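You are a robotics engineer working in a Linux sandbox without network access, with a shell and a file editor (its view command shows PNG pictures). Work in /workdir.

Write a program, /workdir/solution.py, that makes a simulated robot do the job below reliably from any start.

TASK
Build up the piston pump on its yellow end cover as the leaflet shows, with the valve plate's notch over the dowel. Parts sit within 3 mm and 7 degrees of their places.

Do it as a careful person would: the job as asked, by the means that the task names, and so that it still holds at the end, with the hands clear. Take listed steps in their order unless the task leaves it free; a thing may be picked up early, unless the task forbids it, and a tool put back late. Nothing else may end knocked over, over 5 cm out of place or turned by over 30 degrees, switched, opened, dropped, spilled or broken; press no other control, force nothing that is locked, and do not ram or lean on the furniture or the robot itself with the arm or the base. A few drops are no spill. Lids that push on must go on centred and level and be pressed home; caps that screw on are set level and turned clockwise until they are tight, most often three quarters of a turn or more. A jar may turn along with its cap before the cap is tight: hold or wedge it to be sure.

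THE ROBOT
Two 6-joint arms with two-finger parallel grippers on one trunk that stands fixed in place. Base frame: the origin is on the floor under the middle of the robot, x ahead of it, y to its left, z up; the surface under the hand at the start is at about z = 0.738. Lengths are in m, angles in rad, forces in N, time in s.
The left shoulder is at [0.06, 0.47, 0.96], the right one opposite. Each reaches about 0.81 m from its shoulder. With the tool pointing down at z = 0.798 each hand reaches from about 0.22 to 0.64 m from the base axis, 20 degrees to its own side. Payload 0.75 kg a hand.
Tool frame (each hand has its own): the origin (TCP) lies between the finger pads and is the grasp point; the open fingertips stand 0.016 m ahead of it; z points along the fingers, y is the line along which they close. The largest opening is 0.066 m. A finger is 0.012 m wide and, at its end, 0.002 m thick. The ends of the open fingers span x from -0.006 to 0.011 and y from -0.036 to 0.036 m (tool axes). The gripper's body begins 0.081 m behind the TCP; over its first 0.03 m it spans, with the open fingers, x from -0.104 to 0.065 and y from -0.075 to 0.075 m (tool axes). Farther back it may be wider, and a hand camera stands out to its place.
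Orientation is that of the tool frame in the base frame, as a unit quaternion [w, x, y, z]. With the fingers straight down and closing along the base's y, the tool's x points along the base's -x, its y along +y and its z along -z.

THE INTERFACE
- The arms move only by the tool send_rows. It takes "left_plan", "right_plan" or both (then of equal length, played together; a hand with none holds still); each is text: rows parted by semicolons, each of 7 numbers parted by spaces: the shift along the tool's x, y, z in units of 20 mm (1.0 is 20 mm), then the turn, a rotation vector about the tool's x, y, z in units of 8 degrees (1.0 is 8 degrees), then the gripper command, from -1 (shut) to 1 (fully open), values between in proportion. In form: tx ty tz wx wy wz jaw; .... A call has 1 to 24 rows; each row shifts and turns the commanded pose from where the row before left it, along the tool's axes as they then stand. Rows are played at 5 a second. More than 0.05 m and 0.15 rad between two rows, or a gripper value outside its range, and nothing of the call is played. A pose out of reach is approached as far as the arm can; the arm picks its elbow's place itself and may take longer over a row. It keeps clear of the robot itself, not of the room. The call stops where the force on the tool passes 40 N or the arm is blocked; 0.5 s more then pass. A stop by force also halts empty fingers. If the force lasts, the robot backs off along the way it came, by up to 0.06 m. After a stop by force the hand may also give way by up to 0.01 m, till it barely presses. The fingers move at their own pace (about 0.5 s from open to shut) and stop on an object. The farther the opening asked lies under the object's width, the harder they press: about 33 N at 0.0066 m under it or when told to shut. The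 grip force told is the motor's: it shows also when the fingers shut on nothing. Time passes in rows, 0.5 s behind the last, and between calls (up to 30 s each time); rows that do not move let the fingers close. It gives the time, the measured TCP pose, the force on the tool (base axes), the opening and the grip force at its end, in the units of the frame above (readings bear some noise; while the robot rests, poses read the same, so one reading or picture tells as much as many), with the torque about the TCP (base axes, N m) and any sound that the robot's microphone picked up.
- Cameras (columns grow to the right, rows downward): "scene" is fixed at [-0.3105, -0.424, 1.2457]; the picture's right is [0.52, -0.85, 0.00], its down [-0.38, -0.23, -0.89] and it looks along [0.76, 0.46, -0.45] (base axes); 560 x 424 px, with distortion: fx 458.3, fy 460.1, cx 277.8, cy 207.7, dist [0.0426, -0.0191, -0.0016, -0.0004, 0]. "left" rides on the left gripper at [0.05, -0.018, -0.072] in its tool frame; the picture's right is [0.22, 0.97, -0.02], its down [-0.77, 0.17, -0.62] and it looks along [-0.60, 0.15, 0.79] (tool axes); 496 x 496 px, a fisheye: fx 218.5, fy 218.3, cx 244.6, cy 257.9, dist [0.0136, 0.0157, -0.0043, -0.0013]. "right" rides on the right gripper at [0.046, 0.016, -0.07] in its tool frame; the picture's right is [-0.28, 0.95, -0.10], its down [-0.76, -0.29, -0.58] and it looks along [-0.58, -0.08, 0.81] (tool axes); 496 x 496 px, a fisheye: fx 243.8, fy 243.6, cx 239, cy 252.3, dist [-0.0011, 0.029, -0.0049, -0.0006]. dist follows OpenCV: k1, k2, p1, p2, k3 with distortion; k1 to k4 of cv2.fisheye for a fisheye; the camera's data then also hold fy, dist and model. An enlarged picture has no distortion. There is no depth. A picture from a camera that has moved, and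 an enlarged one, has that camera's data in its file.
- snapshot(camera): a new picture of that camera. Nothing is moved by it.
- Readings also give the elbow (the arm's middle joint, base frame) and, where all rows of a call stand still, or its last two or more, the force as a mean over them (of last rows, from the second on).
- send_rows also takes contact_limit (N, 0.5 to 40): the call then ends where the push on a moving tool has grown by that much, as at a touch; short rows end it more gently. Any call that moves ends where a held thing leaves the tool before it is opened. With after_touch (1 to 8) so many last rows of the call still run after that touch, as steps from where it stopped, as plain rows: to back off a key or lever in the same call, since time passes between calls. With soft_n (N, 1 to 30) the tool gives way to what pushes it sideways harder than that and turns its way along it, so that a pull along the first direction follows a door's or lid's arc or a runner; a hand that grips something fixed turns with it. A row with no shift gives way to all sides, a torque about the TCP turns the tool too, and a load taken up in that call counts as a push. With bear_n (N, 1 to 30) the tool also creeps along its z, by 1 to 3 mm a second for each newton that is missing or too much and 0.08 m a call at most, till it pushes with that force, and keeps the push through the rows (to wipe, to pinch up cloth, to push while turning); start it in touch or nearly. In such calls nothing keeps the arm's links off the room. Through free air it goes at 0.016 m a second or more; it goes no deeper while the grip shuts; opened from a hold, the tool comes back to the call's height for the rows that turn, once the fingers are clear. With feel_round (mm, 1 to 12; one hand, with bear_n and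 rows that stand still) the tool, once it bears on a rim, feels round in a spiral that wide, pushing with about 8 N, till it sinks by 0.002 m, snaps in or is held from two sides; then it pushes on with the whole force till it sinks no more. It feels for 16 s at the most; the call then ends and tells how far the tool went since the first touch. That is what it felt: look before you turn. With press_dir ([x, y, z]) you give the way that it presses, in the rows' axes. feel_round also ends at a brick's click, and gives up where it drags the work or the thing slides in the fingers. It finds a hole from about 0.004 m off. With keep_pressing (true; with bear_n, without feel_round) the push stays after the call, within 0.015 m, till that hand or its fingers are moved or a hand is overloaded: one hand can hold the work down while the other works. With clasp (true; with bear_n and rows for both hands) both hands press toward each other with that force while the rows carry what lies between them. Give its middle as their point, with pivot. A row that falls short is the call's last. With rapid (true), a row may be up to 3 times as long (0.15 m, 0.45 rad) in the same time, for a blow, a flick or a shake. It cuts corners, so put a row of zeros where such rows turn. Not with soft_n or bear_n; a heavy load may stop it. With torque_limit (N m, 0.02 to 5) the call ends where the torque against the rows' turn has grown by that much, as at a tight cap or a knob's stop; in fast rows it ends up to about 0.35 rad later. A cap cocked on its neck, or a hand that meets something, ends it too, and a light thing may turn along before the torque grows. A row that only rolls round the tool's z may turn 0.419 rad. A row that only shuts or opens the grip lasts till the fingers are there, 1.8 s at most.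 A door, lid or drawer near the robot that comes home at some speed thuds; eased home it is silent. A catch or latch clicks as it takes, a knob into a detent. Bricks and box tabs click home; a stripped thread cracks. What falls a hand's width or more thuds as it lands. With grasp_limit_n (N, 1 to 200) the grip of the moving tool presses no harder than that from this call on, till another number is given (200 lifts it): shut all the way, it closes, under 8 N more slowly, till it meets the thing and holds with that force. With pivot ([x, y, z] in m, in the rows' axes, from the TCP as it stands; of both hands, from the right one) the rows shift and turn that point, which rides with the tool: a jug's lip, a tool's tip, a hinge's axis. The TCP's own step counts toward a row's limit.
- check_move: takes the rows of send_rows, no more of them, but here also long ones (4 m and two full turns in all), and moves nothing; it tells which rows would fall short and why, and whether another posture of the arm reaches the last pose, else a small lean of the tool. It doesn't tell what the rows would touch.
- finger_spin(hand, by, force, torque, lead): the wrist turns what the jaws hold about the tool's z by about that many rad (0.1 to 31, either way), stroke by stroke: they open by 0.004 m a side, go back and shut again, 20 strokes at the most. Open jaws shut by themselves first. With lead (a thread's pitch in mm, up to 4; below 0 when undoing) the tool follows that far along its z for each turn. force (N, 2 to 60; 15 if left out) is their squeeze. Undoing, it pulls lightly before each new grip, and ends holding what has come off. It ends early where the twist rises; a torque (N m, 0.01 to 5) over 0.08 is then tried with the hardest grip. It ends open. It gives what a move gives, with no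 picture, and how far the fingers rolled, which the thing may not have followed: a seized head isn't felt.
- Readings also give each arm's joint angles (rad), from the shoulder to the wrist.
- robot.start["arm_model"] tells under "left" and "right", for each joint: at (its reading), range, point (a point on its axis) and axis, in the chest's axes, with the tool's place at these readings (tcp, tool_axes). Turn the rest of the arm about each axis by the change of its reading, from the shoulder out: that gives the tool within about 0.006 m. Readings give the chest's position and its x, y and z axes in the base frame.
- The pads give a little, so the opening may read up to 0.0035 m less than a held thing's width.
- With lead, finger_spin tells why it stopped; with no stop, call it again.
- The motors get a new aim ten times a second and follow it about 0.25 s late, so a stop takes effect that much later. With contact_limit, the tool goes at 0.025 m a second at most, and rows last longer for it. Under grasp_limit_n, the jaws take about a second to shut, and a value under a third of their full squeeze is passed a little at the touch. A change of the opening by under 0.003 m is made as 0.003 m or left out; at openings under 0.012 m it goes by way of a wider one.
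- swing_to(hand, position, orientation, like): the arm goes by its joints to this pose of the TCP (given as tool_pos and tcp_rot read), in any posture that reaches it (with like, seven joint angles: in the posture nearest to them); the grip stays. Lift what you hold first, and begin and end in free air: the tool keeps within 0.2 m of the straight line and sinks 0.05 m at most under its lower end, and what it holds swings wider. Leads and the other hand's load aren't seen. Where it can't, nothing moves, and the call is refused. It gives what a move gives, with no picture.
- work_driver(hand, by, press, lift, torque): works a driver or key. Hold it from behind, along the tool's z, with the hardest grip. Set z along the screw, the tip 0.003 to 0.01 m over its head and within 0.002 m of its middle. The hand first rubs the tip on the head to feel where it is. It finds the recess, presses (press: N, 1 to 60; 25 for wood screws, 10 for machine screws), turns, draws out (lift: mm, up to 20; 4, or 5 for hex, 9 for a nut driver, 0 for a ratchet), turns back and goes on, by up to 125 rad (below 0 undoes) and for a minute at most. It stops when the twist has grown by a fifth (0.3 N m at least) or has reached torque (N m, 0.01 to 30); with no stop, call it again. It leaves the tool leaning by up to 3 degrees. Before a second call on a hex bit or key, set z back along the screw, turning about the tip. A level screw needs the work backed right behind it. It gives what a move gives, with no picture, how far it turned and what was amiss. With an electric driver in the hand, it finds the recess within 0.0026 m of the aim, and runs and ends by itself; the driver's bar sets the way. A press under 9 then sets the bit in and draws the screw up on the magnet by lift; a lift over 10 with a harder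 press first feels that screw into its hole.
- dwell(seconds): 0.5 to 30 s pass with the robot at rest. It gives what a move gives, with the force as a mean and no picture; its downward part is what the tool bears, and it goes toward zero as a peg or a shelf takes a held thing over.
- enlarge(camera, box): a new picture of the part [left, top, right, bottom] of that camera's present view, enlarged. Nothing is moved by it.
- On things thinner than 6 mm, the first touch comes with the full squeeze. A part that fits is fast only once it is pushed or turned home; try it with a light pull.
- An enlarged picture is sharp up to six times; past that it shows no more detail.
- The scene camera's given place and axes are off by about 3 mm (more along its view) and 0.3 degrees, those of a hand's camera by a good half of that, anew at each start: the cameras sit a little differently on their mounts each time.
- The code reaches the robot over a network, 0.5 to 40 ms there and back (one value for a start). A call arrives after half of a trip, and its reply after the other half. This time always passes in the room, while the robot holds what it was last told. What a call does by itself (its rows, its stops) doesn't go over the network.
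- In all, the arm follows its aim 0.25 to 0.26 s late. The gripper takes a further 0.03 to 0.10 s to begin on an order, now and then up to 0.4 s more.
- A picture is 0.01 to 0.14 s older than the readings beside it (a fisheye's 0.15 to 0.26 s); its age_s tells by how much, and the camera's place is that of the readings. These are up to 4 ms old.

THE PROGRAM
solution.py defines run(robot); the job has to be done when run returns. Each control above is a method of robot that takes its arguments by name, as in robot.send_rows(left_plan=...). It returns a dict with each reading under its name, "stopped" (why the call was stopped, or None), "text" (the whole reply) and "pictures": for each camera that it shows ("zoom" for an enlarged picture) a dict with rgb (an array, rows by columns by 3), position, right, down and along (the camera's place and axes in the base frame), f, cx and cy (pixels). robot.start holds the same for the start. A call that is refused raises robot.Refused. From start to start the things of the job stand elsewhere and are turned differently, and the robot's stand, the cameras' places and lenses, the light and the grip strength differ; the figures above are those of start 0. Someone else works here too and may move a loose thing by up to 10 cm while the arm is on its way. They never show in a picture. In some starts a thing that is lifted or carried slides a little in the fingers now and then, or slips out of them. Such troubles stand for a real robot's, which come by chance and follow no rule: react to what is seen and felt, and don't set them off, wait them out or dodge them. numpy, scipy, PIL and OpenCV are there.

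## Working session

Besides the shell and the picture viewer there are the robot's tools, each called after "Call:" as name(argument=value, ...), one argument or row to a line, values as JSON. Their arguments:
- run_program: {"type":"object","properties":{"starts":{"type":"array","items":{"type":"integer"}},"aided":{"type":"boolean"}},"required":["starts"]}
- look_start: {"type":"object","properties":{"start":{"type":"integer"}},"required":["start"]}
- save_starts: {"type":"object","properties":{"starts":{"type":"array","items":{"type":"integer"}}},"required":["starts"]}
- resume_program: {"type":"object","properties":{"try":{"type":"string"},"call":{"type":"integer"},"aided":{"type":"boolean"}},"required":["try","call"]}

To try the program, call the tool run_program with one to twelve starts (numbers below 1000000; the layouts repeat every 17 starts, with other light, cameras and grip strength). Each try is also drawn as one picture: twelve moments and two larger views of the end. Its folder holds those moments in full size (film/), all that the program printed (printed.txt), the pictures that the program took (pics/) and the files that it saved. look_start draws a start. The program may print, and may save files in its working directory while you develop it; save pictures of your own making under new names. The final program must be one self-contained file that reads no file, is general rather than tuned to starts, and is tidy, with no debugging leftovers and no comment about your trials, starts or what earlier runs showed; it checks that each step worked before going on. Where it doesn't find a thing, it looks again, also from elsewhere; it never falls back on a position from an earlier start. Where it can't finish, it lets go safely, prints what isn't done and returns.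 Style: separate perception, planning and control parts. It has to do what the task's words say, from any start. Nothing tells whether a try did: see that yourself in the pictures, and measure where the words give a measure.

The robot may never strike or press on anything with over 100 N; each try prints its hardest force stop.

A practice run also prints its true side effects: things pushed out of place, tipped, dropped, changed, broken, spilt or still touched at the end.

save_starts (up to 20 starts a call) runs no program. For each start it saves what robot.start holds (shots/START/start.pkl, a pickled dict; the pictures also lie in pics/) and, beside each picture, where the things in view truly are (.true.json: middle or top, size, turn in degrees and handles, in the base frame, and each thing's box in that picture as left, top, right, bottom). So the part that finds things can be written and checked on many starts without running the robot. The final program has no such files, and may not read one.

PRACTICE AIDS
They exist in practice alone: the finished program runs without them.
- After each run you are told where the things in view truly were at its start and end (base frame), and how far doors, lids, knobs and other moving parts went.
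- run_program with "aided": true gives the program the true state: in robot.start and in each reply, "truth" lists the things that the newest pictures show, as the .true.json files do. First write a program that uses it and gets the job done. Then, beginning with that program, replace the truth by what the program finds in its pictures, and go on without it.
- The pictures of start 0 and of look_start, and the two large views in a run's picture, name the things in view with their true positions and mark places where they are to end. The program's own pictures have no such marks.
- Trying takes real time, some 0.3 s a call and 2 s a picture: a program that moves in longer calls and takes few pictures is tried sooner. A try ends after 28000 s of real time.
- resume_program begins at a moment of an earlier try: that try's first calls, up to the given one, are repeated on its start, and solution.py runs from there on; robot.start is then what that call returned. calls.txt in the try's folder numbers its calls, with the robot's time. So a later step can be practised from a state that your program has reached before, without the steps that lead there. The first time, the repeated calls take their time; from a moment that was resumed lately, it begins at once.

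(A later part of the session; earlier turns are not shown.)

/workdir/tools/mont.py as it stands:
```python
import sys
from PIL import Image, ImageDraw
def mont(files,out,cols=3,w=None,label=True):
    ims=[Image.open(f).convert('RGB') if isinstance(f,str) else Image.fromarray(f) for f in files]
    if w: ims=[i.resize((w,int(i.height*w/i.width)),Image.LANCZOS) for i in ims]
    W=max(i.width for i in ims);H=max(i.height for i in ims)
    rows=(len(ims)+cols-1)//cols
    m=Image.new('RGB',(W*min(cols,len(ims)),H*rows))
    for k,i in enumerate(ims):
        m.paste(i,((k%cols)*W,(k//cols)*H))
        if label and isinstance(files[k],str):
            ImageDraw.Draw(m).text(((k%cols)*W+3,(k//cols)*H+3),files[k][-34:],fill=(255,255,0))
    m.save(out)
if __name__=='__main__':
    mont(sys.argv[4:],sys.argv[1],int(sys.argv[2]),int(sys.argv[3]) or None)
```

View /workdir/v/a.png

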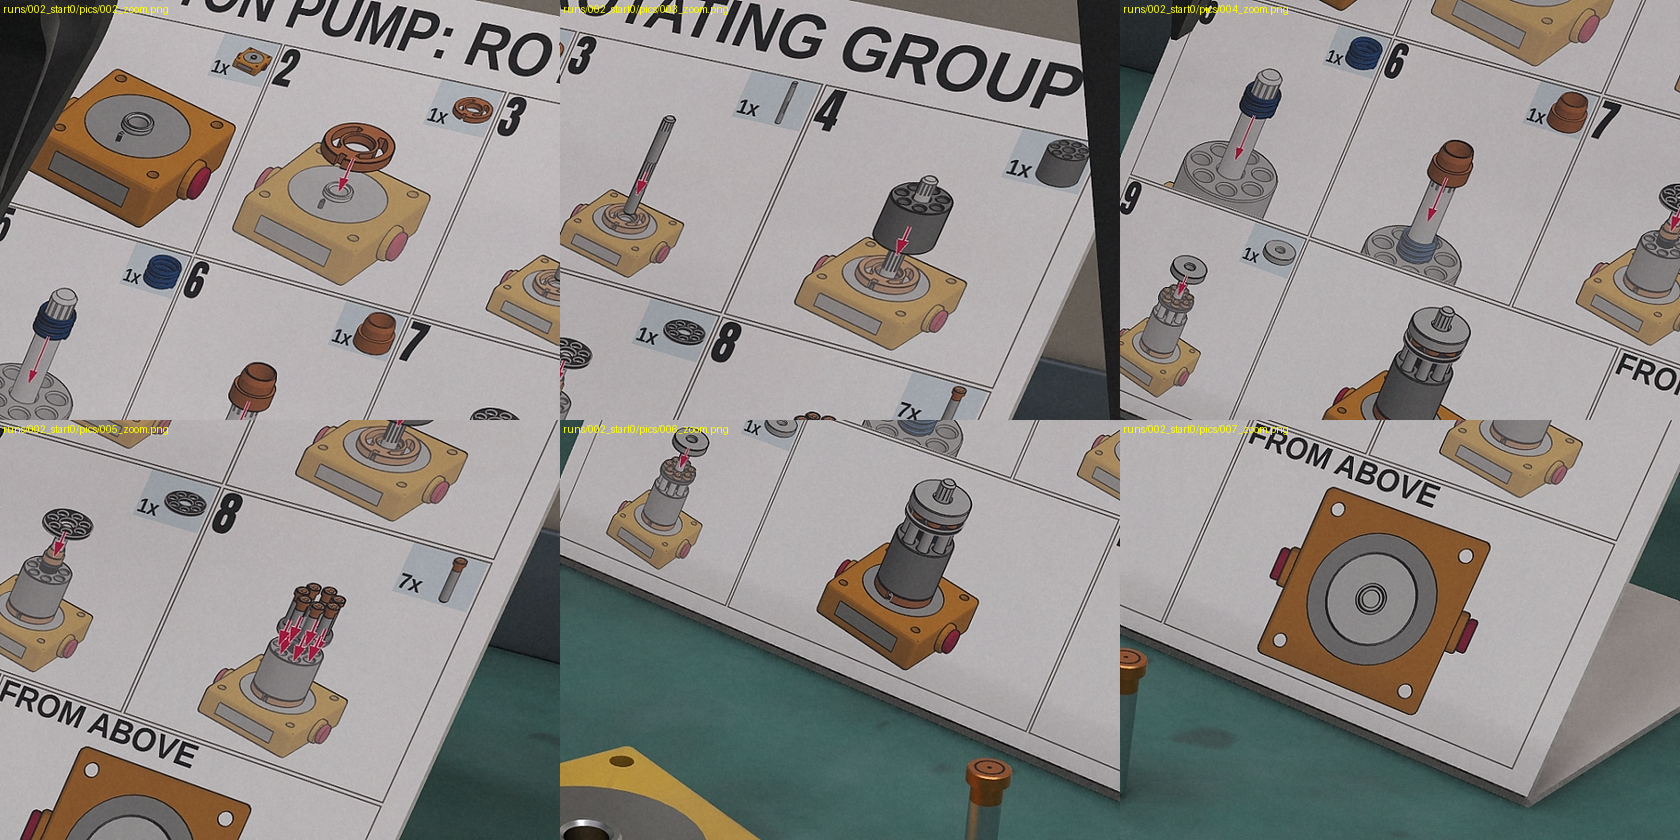

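View /workdir/v/b.png

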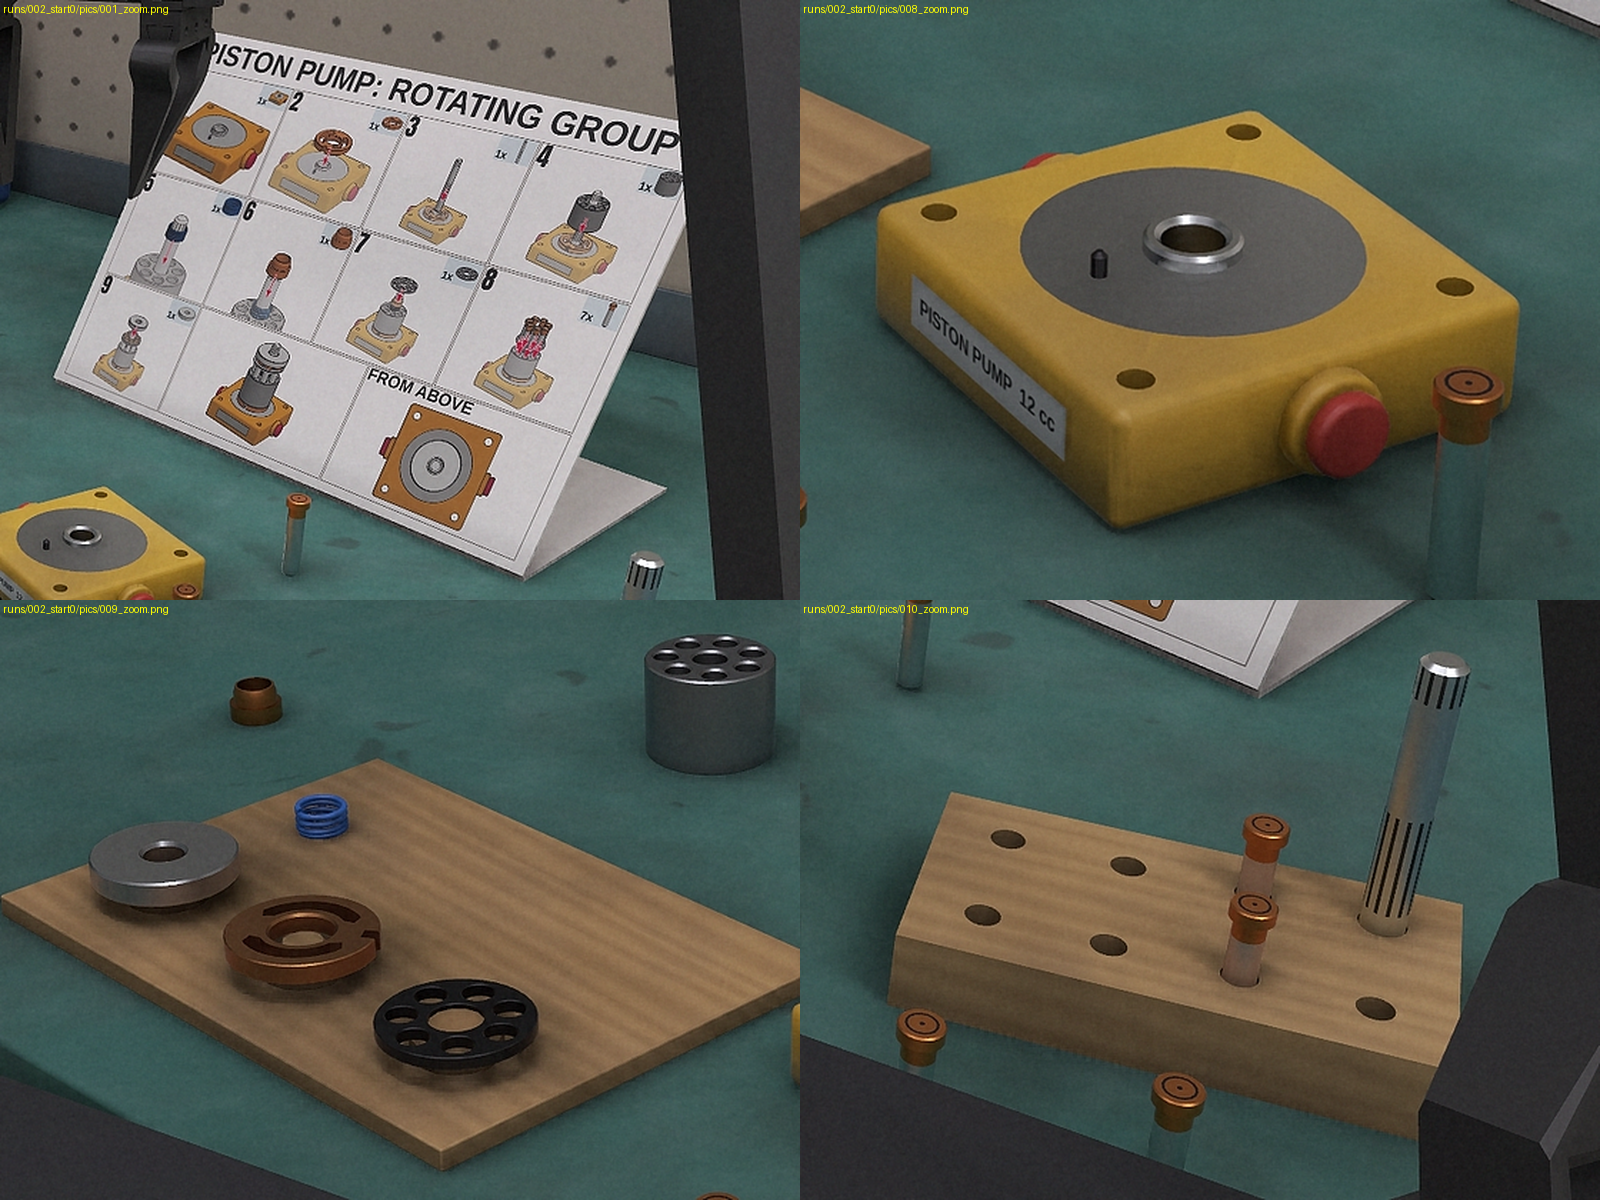

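```bash
cd /workdir; ls shots/1/pics; python3 tools/mont.py v/a.png 3 0 $(for i in 1 2 3 4 5 6 7 8 9; do echo shots/$i/pics/000_scene.png; done); python3 tools/mont.py v/b.png 3 0 $(for i in 10 11 12 13 14 15 16 17 18; do echo shots/$i/pics/000_scene.png; done)
cat > tools/truth.py <<'E'
import json,pickle,numpy as np
def truth(s):
    out=[]
    for c in ('scene','left','right'):
        for t in json.load(open(f'/workdir/shots/{s}/pics/000_{c}.true.json'))['things']:
            if not any(o['name']==t['name'] and o.get('centre')==t.get('centre') for o in out): out.append(t)
    return out
if __name__=='__main__':
  for s in range(20):
    T=truth(s); d=pickle.load(open(f'/workdir/shots/{s}/start.pkl','rb'))
    p=d['pictures']['scene']
    print(s,'cam',p['position'],p['along'],p['f'],'L',d['left_tool_pos'],'R',d['right_tool_pos'],len(T))
    print('   ','; '.join(f"{t['name'].split()[-1] if 'plate' not in t['name'] else t['name'].split()[0]} {t['centre'][0]:.2f},{t['centre'][1]:.2f},{t['foot_top_z'][0]:.3f}"+(f" y{t['yaw']:.0f}" if t['name'] in('valve plate','pump end cover','parts board') else '')+(f" T{t['tilt']}" if t['tilt'] else '') for t in T if 'piston' not in t['name']))
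E
python3 tools/truth.py
```

```text
000_left.json
000_left.png
000_left.true.json
000_right.json
000_right.png
000_right.true.json
000_scene.json
000_scene.png
000_scene.true.json
0 cam [-0.3105 -0.424   1.2457] [ 0.7637  0.4644 -0.4484] 458.3 L [0.3569, 0.2183, 1.0366] R [0.3357, -0.1056, 1.0454] 16
    valve 0.40,0.19,0.755 y22; barrel 0.67,0.18,0.737; spring 0.50,0.27,0.746; guide 0.59,0.38,0.737; retainer 0.38,0.11,0.755; shaft 0.42,-0.39,0.741; thrust 0.42,0.28,0.755; board 0.45,0.18,0.737 y-104; cover 0.46,-0.07,0.737 y-120
1 cam [ 0.1894 -1.0549  1.7267] [ 0.1546  0.6952 -0.702 ] 578.2 L [0.3371, 0.1051, 1.0357] R [0.3238, -0.1399, 1.0132] 16
    valve 0.35,0.17,0.765 y-117; barrel 0.40,0.40,0.747; spring 0.32,-0.13,0.747; guide 0.54,0.05,0.747; retainer 0.36,0.08,0.765; shaft 0.49,-0.40,0.751; thrust 0.35,0.25,0.765; cover 0.45,-0.09,0.747 y-130; board 0.40,0.17,0.747 y-86
2 cam [0.2574 0.6167 1.5309] [ 0.1558 -0.6553 -0.7392] 459.6 L [0.2761, 0.0871, 1.0502] R [0.3187, -0.1511, 1.0554] 16
    valve 0.36,0.29,0.760 y90; barrel 0.43,0.32,0.751; spring 0.60,0.11,0.742; guide 0.37,-0.06,0.742; retainer 0.38,0.11,0.760; shaft 0.51,-0.37,0.746; thrust 0.37,0.20,0.760; cover 0.49,-0.07,0.742 y-140; board 0.42,0.21,0.742 y-84
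3 cam [-0.1054  0.6756  1.8907] [ 0.3564 -0.4817 -0.8006] 566.8 L [0.3567, 0.287, 1.0829] R [0.2792, -0.0709, 1.0481] 16
    valve 0.41,0.21,0.763 y133; barrel 0.53,0.19,0.754; spring 0.34,0.10,0.745; guide 0.56,0.34,0.754; retainer 0.42,0.30,0.763; shaft 0.45,-0.31,0.749; thrust 0.44,0.39,0.763; cover 0.45,0.01,0.745 y-74; board 0.47,0.29,0.745 y-99
4 cam [ 0.2723 -0.3319  1.8047] [ 0.1486  0.3229 -0.9347] 389.3 L [0.3609, 0.2107, 1.0448] R [0.3858, -0.1569, 0.9643] 16
    valve 0.40,0.12,0.763 y-147; barrel 0.52,0.12,0.754; spring 0.49,0.43,0.745; guide 0.61,0.33,0.745; retainer 0.40,0.20,0.763; shaft 0.48,-0.34,0.749; thrust 0.40,0.29,0.763; cover 0.48,-0.02,0.745 y-73
5 cam [ 0.2063 -1.025   1.6277] [ 0.1491  0.7635 -0.6284] 566.8 L [0.3904, 0.291, 1.0587] R [0.3318, -0.118, 1.0402] 16
    valve 0.33,0.17,0.753 y-170; barrel 0.34,-0.09,0.735; spring 0.57,0.18,0.735; guide 0.39,0.39,0.744; retainer 0.32,0.26,0.753; shaft 0.53,-0.33,0.739; thrust 0.32,0.35,0.753; board 0.37,0.27,0.735 y-87; cover 0.48,-0.01,0.735 y-80
6 cam [ 0.3045 -0.7798  1.5368] [ 0.0538  0.7302 -0.6811] 482.6 L [0.3214, 0.1483, 1.0278] R [0.3421, -0.0815, 1.004] 16
    valve 0.33,0.15,0.766 y-123; barrel 0.52,0.41,0.748; spring 0.46,0.13,0.757; guide 0.54,0.19,0.748; retainer 0.32,0.23,0.766; shaft 0.52,-0.30,0.752; thrust 0.30,0.32,0.766; cover 0.47,-0.01,0.748 y-60; board 0.36,0.24,0.748 y-79
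7 cam [0.4316 0.6373 1.509 ] [-0.0485 -0.6819 -0.7298] 454.2 L [0.3411, 0.0935, 1.0317] R [0.3579, -0.215, 1.0532] 16
    valve 0.44,0.08,0.760 y96; barrel 0.58,0.10,0.751; spring 0.34,-0.06,0.742; guide 0.32,0.17,0.742; retainer 0.43,0.17,0.760; shaft 0.51,-0.39,0.746; thrust 0.42,0.26,0.760; board 0.48,0.18,0.742 y-83
8 cam [ 0.6335 -1.1204  1.8979] [-0.098   0.663  -0.7422] 566.6 L [0.3226, 0.1457, 1.0625] R [0.3146, -0.7273, 0.9906] 16
    valve 0.32,0.07,0.754 y165; barrel 0.29,0.35,0.736; spring 0.34,0.13,0.745; guide 0.58,0.20,0.736; retainer 0.28,0.15,0.754; shaft 0.71,-0.26,0.740; thrust 0.25,0.23,0.754; board 0.33,0.17,0.736 y-66; cover 0.56,-0.03,0.736 y-58
9 cam [ 0.2552 -0.3461  1.8488] [ 0.1686  0.2689 -0.9483] 426.9 L [0.326, 0.1363, 1.0377] R [0.3616, -0.2076, 1.0027] 16
    valve 0.44,0.14,0.756 y166; barrel 0.63,0.24,0.738; spring 0.34,0.17,0.738; guide 0.51,0.11,0.747; retainer 0.45,0.23,0.756; shaft 0.38,-0.37,0.742; thrust 0.47,0.32,0.756; cover 0.47,-0.04,0.738 y-105
10 cam [ 0.3008 -0.8314  1.4728] [ 0.057   0.7359 -0.6747] 476.8 L [0.3702, 0.193, 0.9879] R [0.3237, -0.141, 1.0488] 16
    valve 0.42,0.12,0.758 y-126; barrel 0.51,0.17,0.749; spring 0.26,0.12,0.740; guide 0.48,0.32,0.749; retainer 0.39,0.20,0.758; shaft 0.48,-0.36,0.744; thrust 0.37,0.28,0.758; board 0.44,0.21,0.740 y-73; cover 0.47,-0.06,0.740 y-72
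11 cam [ 0.0065 -0.6802  1.9642] [ 0.2793  0.5017 -0.8187] 572.4 L [0.3361, 0.1093, 1.0277] R [0.3176, -0.1548, 1.0356] 16
    valve 0.35,0.12,0.761 y-170; barrel 0.58,0.13,0.743; spring 0.55,0.22,0.743; guide 0.32,0.02,0.743; retainer 0.34,0.21,0.761; shaft 0.40,-0.29,0.747; thrust 0.32,0.30,0.761; board 0.39,0.22,0.743 y-81
12 cam [ 0.0641 -0.8805  2.248 ] [ 0.2061  0.5318 -0.8214] 578.2 L [0.379, 0.1744, 0.9785] R [0.3352, -0.1082, 1.0005] 16
    valve 0.49,0.34,0.756 y134; barrel 0.35,-0.02,0.738; spring 0.58,0.14,0.747; guide 0.35,0.23,0.738; retainer 0.52,0.17,0.756; shaft 0.51,-0.37,0.742; thrust 0.51,0.26,0.756; board 0.55,0.26,0.738 y-82; cover 0.50,-0.01,0.738 y-91
13 cam [0.4261 0.9052 1.2082] [-0.1295 -0.9015 -0.4129] 518.8 L [0.26, 0.1288, 1.0803] R [0.277, -0.0783, 1.0524] 16
    valve 0.36,0.21,0.757 y-28; barrel 0.31,0.04,0.739; spring 0.60,0.12,0.739; guide 0.40,0.12,0.739; retainer 0.37,0.30,0.757; shaft 0.38,-0.29,0.743; thrust 0.38,0.39,0.757; cover 0.44,0.02,0.739 y-100
14 cam [-0.1682  0.4427  1.4076] [ 0.5826 -0.5505 -0.5979] 485.0 L [0.3972, 0.2273, 1.016] R [0.3365, -0.1044, 1.0408] 16
    valve 0.35,0.10,0.761 y105; barrel 0.33,-0.11,0.743; spring 0.41,0.13,0.752; guide 0.59,0.28,0.743; retainer 0.36,0.19,0.761; shaft 0.49,-0.35,0.747; thrust 0.36,0.28,0.761; board 0.41,0.18,0.743 y-93; cover 0.48,-0.04,0.743 y-85
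15 cam [-0.2885  0.3293  1.3719] [ 0.7192 -0.4118 -0.5596] 483.4 L [0.3766, 0.1801, 1.0035] R [0.3222, -0.1442, 1.0478] 16
    valve 0.34,0.04,0.749 y-37; barrel 0.56,0.06,0.731; spring 0.32,0.32,0.731; guide 0.53,0.29,0.731; retainer 0.33,0.12,0.749; shaft 0.57,-0.39,0.735; thrust 0.31,0.21,0.749; board 0.37,0.13,0.731 y-78; cover 0.50,-0.08,0.731 y-66
16 cam [ 0.2727 -0.7392  1.4673] [ 0.196   0.6722 -0.7139] 466.3 L [0.2818, 0.0668, 1.053] R [0.3097, -0.1706, 1.0772] 16
    valve 0.42,0.18,0.754 y169; barrel 0.52,0.30,0.745; spring 0.69,0.20,0.736; guide 0.42,-0.00,0.736; retainer 0.44,0.09,0.754; shaft 0.61,-0.35,0.740; thrust 0.41,0.26,0.754; board 0.47,0.18,0.736 y-79; cover 0.54,-0.05,0.736 y-76
17 cam [0.3737 1.2107 1.3424] [ 0.0416 -0.9206 -0.3882] 583.9 L [0.3211, 0.1487, 1.0094] R [0.3312, -0.1198, 1.0216] 16
    valve 0.40,0.19,0.761 y22; barrel 0.67,0.18,0.743; spring 0.50,0.27,0.752; guide 0.59,0.38,0.743; retainer 0.38,0.11,0.761; shaft 0.42,-0.39,0.747; thrust 0.42,0.28,0.761; board 0.45,0.18,0.743 y-104; cover 0.46,-0.07,0.743 y-121
18 cam [-0.2304  0.4161  1.545 ] [ 0.5796 -0.4459 -0.6821] 533.2 L [0.3167, 0.1577, 1.0522] R [0.3756, -0.1796, 0.9898] 16
    valve 0.35,0.17,0.752 y-117; barrel 0.40,0.40,0.734; spring 0.32,-0.13,0.734; guide 0.54,0.05,0.734; retainer 0.36,0.08,0.752; shaft 0.49,-0.40,0.738; thrust 0.35,0.25,0.752; cover 0.45,-0.09,0.734 y-130
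19 cam [0.2886 0.6255 1.5278] [ 0.1102 -0.6645 -0.7391] 441.8 L [0.2633, 0.1216, 1.08] R [0.3071, -0.1748, 1.059] 16
    valve 0.36,0.29,0.760 y90; barrel 0.43,0.32,0.751; spring 0.60,0.11,0.742; guide 0.37,-0.06,0.742; retainer 0.38,0.11,0.760; shaft 0.51,-0.37,0.746; thrust 0.37,0.20,0.760; cover 0.49,-0.07,0.742 y-140
```

View /workdir/v/a.png

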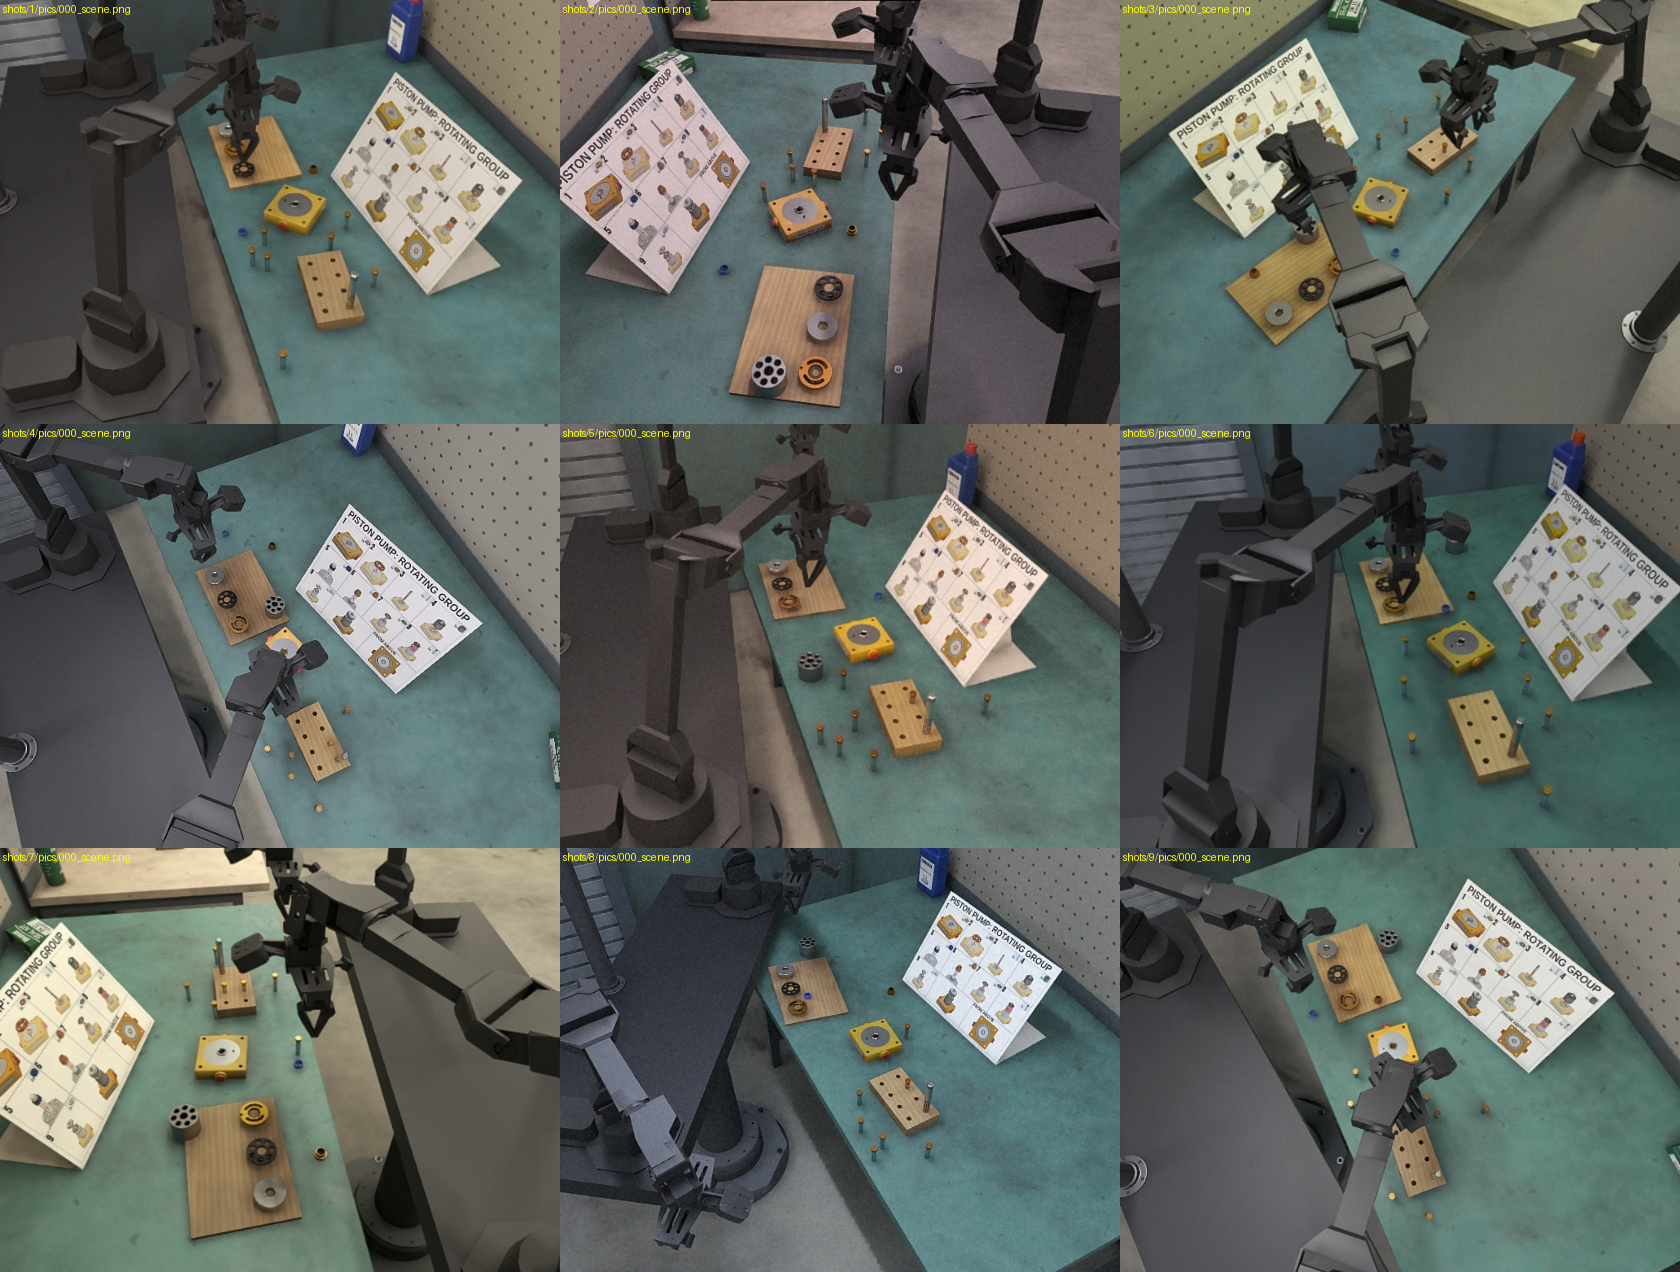

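View /workdir/v/b.png

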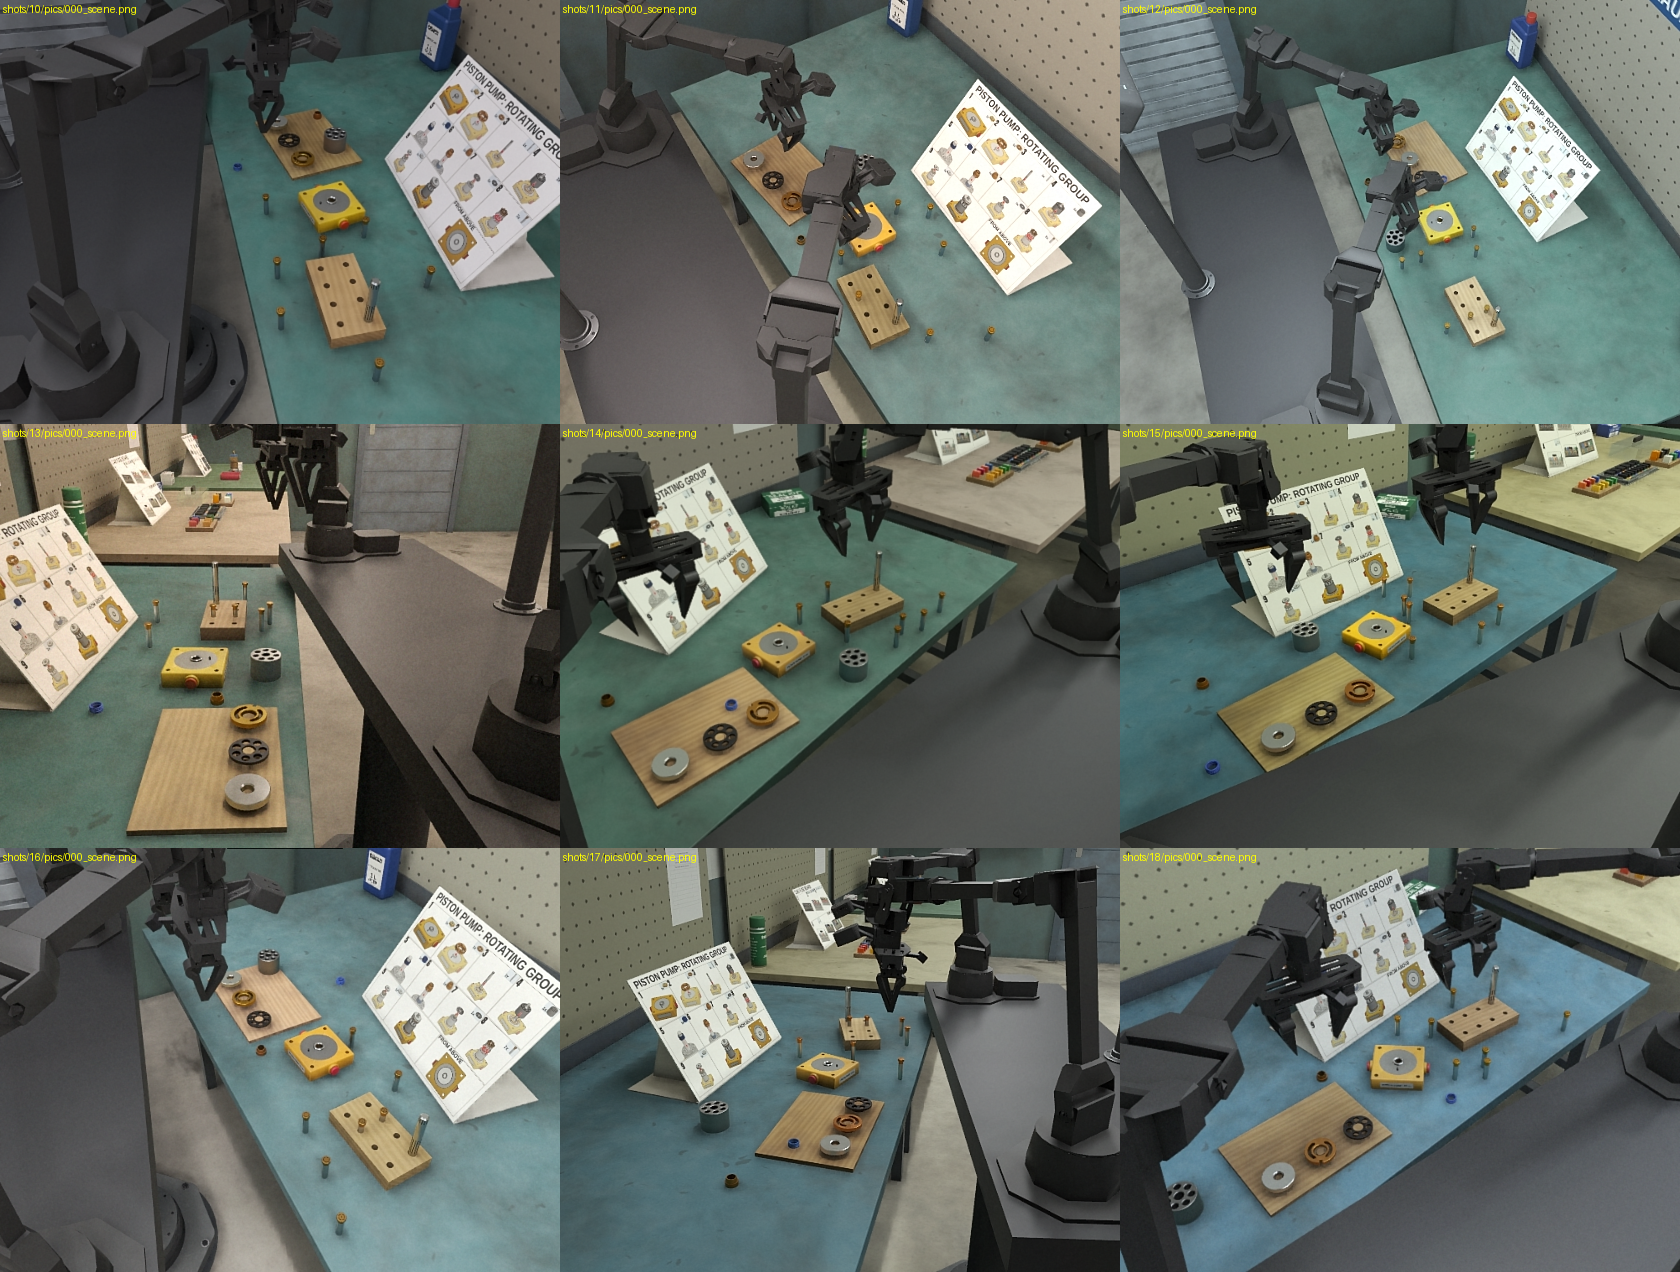

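```bash
cd /workdir; python3 tools/mont.py v/a.png 4 400 $(for i in 1 2 3 4 8 13; do echo shots/$i/pics/000_left.png shots/$i/pics/000_right.png; done); pip list 2>/dev/null; which gcc g++ cc
cat > /tmp/a.py <<'E'
import sys; sys.path.insert(0,'tools')
from truth import *
from scipy.spatial.transform import Rotation as Ro
import cv2
np.set_printoptions(precision=3,suppress=True,linewidth=200)
tiles=[]
for s in range(18):
    d=pickle.load(open(f'shots/{s}/start.pkl','rb'))
    for h in('left','right'):
        p=d['pictures'][h]; q=d[h+'_tcp_rot']; R=Ro.from_quat(q[1:]+q[:1]).as_matrix()
        print(s,h[0],R.T@(p['position']-d[h+'_tool_pos']),R.T@p['along'],R.T@p['right'],p['f'],p['rgb'].shape[:2],p['model'])
    im=np.full((300,400,3),255,np.uint8)
    P=lambda x,y:(int(200-y*330),int(300-(x-0.0)*330))
    for t in truth(s):
        c=t['centre'];n=t['name']
        if 'board' in n or 'cover' in n:
            a=np.radians(t['yaw']);M=np.array([[np.cos(a),-np.sin(a)],[np.sin(a),np.cos(a)]])
            pts=[P(*(np.array(c[:2])+M@(np.array(t['size'][:2])*k/2))) for k in np.array([[1,1],[1,-1],[-1,-1],[-1,1]])]
            cv2.polylines(im,[np.array(pts)],True,(0,150,200))
        else:
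            cv2.circle(im,P(*c[:2]),int(t['size'][0]*165+.5),(0,0,255) if 'piston' in n else (0,0,0),1)
            if 'piston' not in n: cv2.putText(im,n.split()[0][0]+n.split()[1][0],P(c[0]+.01,c[1]-.01),0,.35,(200,0,0))
    cv2.circle(im,P(.06,.47),4,(0,0,0),-1);cv2.circle(im,P(.06,-.47),4,(0,0,0),-1)
    cv2.putText(im,str(s),(5,15),0,.5,(0,0,0)); cv2.rectangle(im,(0,0),(399,299),(0,0,0))
    tiles.append(im)
tiles+= [tiles[0]*0]*2
cv2.imwrite('v/b.png',np.vstack([np.hstack(tiles[i:i+4]) for i in range(0,20,4)]))
E
python3 /tmp/a.py
```

```text
0 l [ 0.051 -0.018 -0.072] [-0.598  0.151  0.787] [ 0.225  0.974 -0.016] 218.5 (496, 496) fisheye
0 r [ 0.047  0.016 -0.07 ] [-0.579 -0.082  0.811] [-0.283  0.953 -0.106] 243.8 (496, 496) fisheye
1 l [ 0.052 -0.019 -0.073] [-0.556  0.146  0.818] [ 0.178  0.983 -0.054] 221.4 (496, 496) fisheye
1 r [ 0.055  0.02  -0.074] [-0.565 -0.213  0.797] [-0.334  0.943  0.015] 248.4 (496, 496) fisheye
2 l [ 0.054 -0.01  -0.075] [-0.619  0.222  0.753] [0.348 0.937 0.01 ] 215.5 (496, 496) fisheye
2 r [ 0.049  0.019 -0.071] [-0.529 -0.187  0.828] [-0.21   0.974  0.085] 224.8 (496, 496) fisheye
3 l [ 0.053 -0.012 -0.07 ] [-0.631  0.137  0.764] [ 0.192  0.981 -0.018] 232.6 (496, 496) fisheye
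3 r [ 0.048  0.014 -0.073] [-0.535 -0.086  0.841] [-0.206  0.978 -0.031] 241.9 (496, 496) fisheye
4 l [ 0.052 -0.018 -0.069] [-0.576  0.19   0.795] [0.348 0.937 0.028] 236.5 (496, 496) fisheye
4 r [ 0.056  0.01  -0.072] [-0.639 -0.111  0.761] [-0.185  0.983 -0.012] 231.9 (496, 496) fisheye
5 l [ 0.047 -0.016 -0.071] [-0.626  0.175  0.759] [ 0.214  0.976 -0.049] 249.2 (496, 496) fisheye
5 r [ 0.052  0.015 -0.072] [-0.528 -0.195  0.827] [-0.315  0.949  0.023] 233.9 (496, 496) fisheye
6 l [ 0.049 -0.016 -0.069] [-0.634  0.18   0.752] [0.303 0.952 0.028] 219.8 (496, 496) fisheye
6 r [ 0.051  0.019 -0.071] [-0.534 -0.136  0.835] [-0.239  0.971  0.005] 244.7 (496, 496) fisheye
7 l [ 0.049 -0.01  -0.07 ] [-0.503  0.185  0.844] [0.354 0.935 0.005] 247.1 (496, 496) fisheye
7 r [ 0.051  0.02  -0.074] [-0.551 -0.199  0.81 ] [-0.229  0.97   0.082] 256.3 (496, 496) fisheye
8 l [ 0.052 -0.008 -0.074] [-0.634  0.099  0.767] [0.212 0.976 0.049] 227.3 (496, 496) fisheye
8 r [ 0.052  0.019 -0.073] [-0.527 -0.202  0.825] [-0.266  0.962  0.066] 227.1 (496, 496) fisheye
9 l [ 0.048 -0.009 -0.074] [-0.55   0.151  0.821] [0.299 0.954 0.025] 226.7 (496, 496) fisheye
9 r [ 0.057  0.012 -0.074] [-0.648 -0.113  0.753] [-0.295  0.949 -0.111] 235.7 (496, 496) fisheye
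10 l [ 0.052 -0.018 -0.07 ] [-0.585  0.214  0.782] [ 0.285  0.957 -0.049] 224.0 (496, 496) fisheye
10 r [ 0.047  0.013 -0.071] [-0.629 -0.107  0.77 ] [-0.167  0.986  0.001] 229.9 (496, 496) fisheye
11 l [ 0.048 -0.013 -0.069] [-0.516  0.168  0.84 ] [ 0.274  0.961 -0.024] 241.0 (496, 496) fisheye
11 r [ 0.052  0.008 -0.071] [-0.646 -0.123  0.754] [-0.281  0.956 -0.084] 233.6 (496, 496) fisheye
12 l [ 0.054 -0.01  -0.072] [-0.514  0.142  0.846] [ 0.179  0.982 -0.056] 227.6 (496, 496) fisheye
12 r [ 0.051  0.019 -0.075] [-0.596 -0.115  0.795] [-0.308  0.947 -0.093] 236.9 (496, 496) fisheye
13 l [ 0.056 -0.009 -0.074] [-0.629  0.187  0.755] [0.327 0.944 0.039] 245.4 (496, 496) fisheye
13 r [ 0.049  0.01  -0.071] [-0.582 -0.16   0.797] [-0.335  0.941 -0.056] 227.3 (496, 496) fisheye
14 l [ 0.047 -0.013 -0.069] [-0.621  0.141  0.771] [ 0.201  0.979 -0.017] 222.9 (496, 496) fisheye
14 r [ 0.048  0.008 -0.069] [-0.566 -0.123  0.815] [-0.208  0.978  0.003] 235.3 (496, 496) fisheye
15 l [ 0.053 -0.017 -0.074] [-0.615  0.225  0.756] [ 0.316  0.948 -0.025] 234.0 (496, 496) fisheye
15 r [ 0.054  0.019 -0.074] [-0.6   -0.149  0.786] [-0.175  0.983  0.052] 239.8 (496, 496) fisheye
16 l [ 0.046 -0.012 -0.07 ] [-0.643  0.16   0.749] [ 0.194  0.98  -0.043] 240.8 (496, 496) fisheye
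16 r [ 0.049  0.008 -0.073] [-0.567 -0.109  0.817] [-0.24   0.97  -0.037] 211.4 (496, 496) fisheye
17 l [ 0.045 -0.011 -0.07 ] [-0.579  0.119  0.806] [0.212 0.977 0.008] 237.6 (496, 496) fisheye
17 r [ 0.05   0.008 -0.07 ] [-0.55  -0.089  0.831] [-0.266  0.961 -0.074] 237.7 (496, 496) fisheyewhich: no gcc in (/usr/local/sbin:/usr/local/bin:/usr/sbin:/usr/bin:/sbin:/bin)
which: no g++ in (/usr/local/sbin:/usr/local/bin:/usr/sbin:/usr/bin:/sbin:/bin)
which: no cc in (/usr/local/sbin:/usr/local/bin:/usr/sbin:/usr/bin:/sbin:/bin)
```

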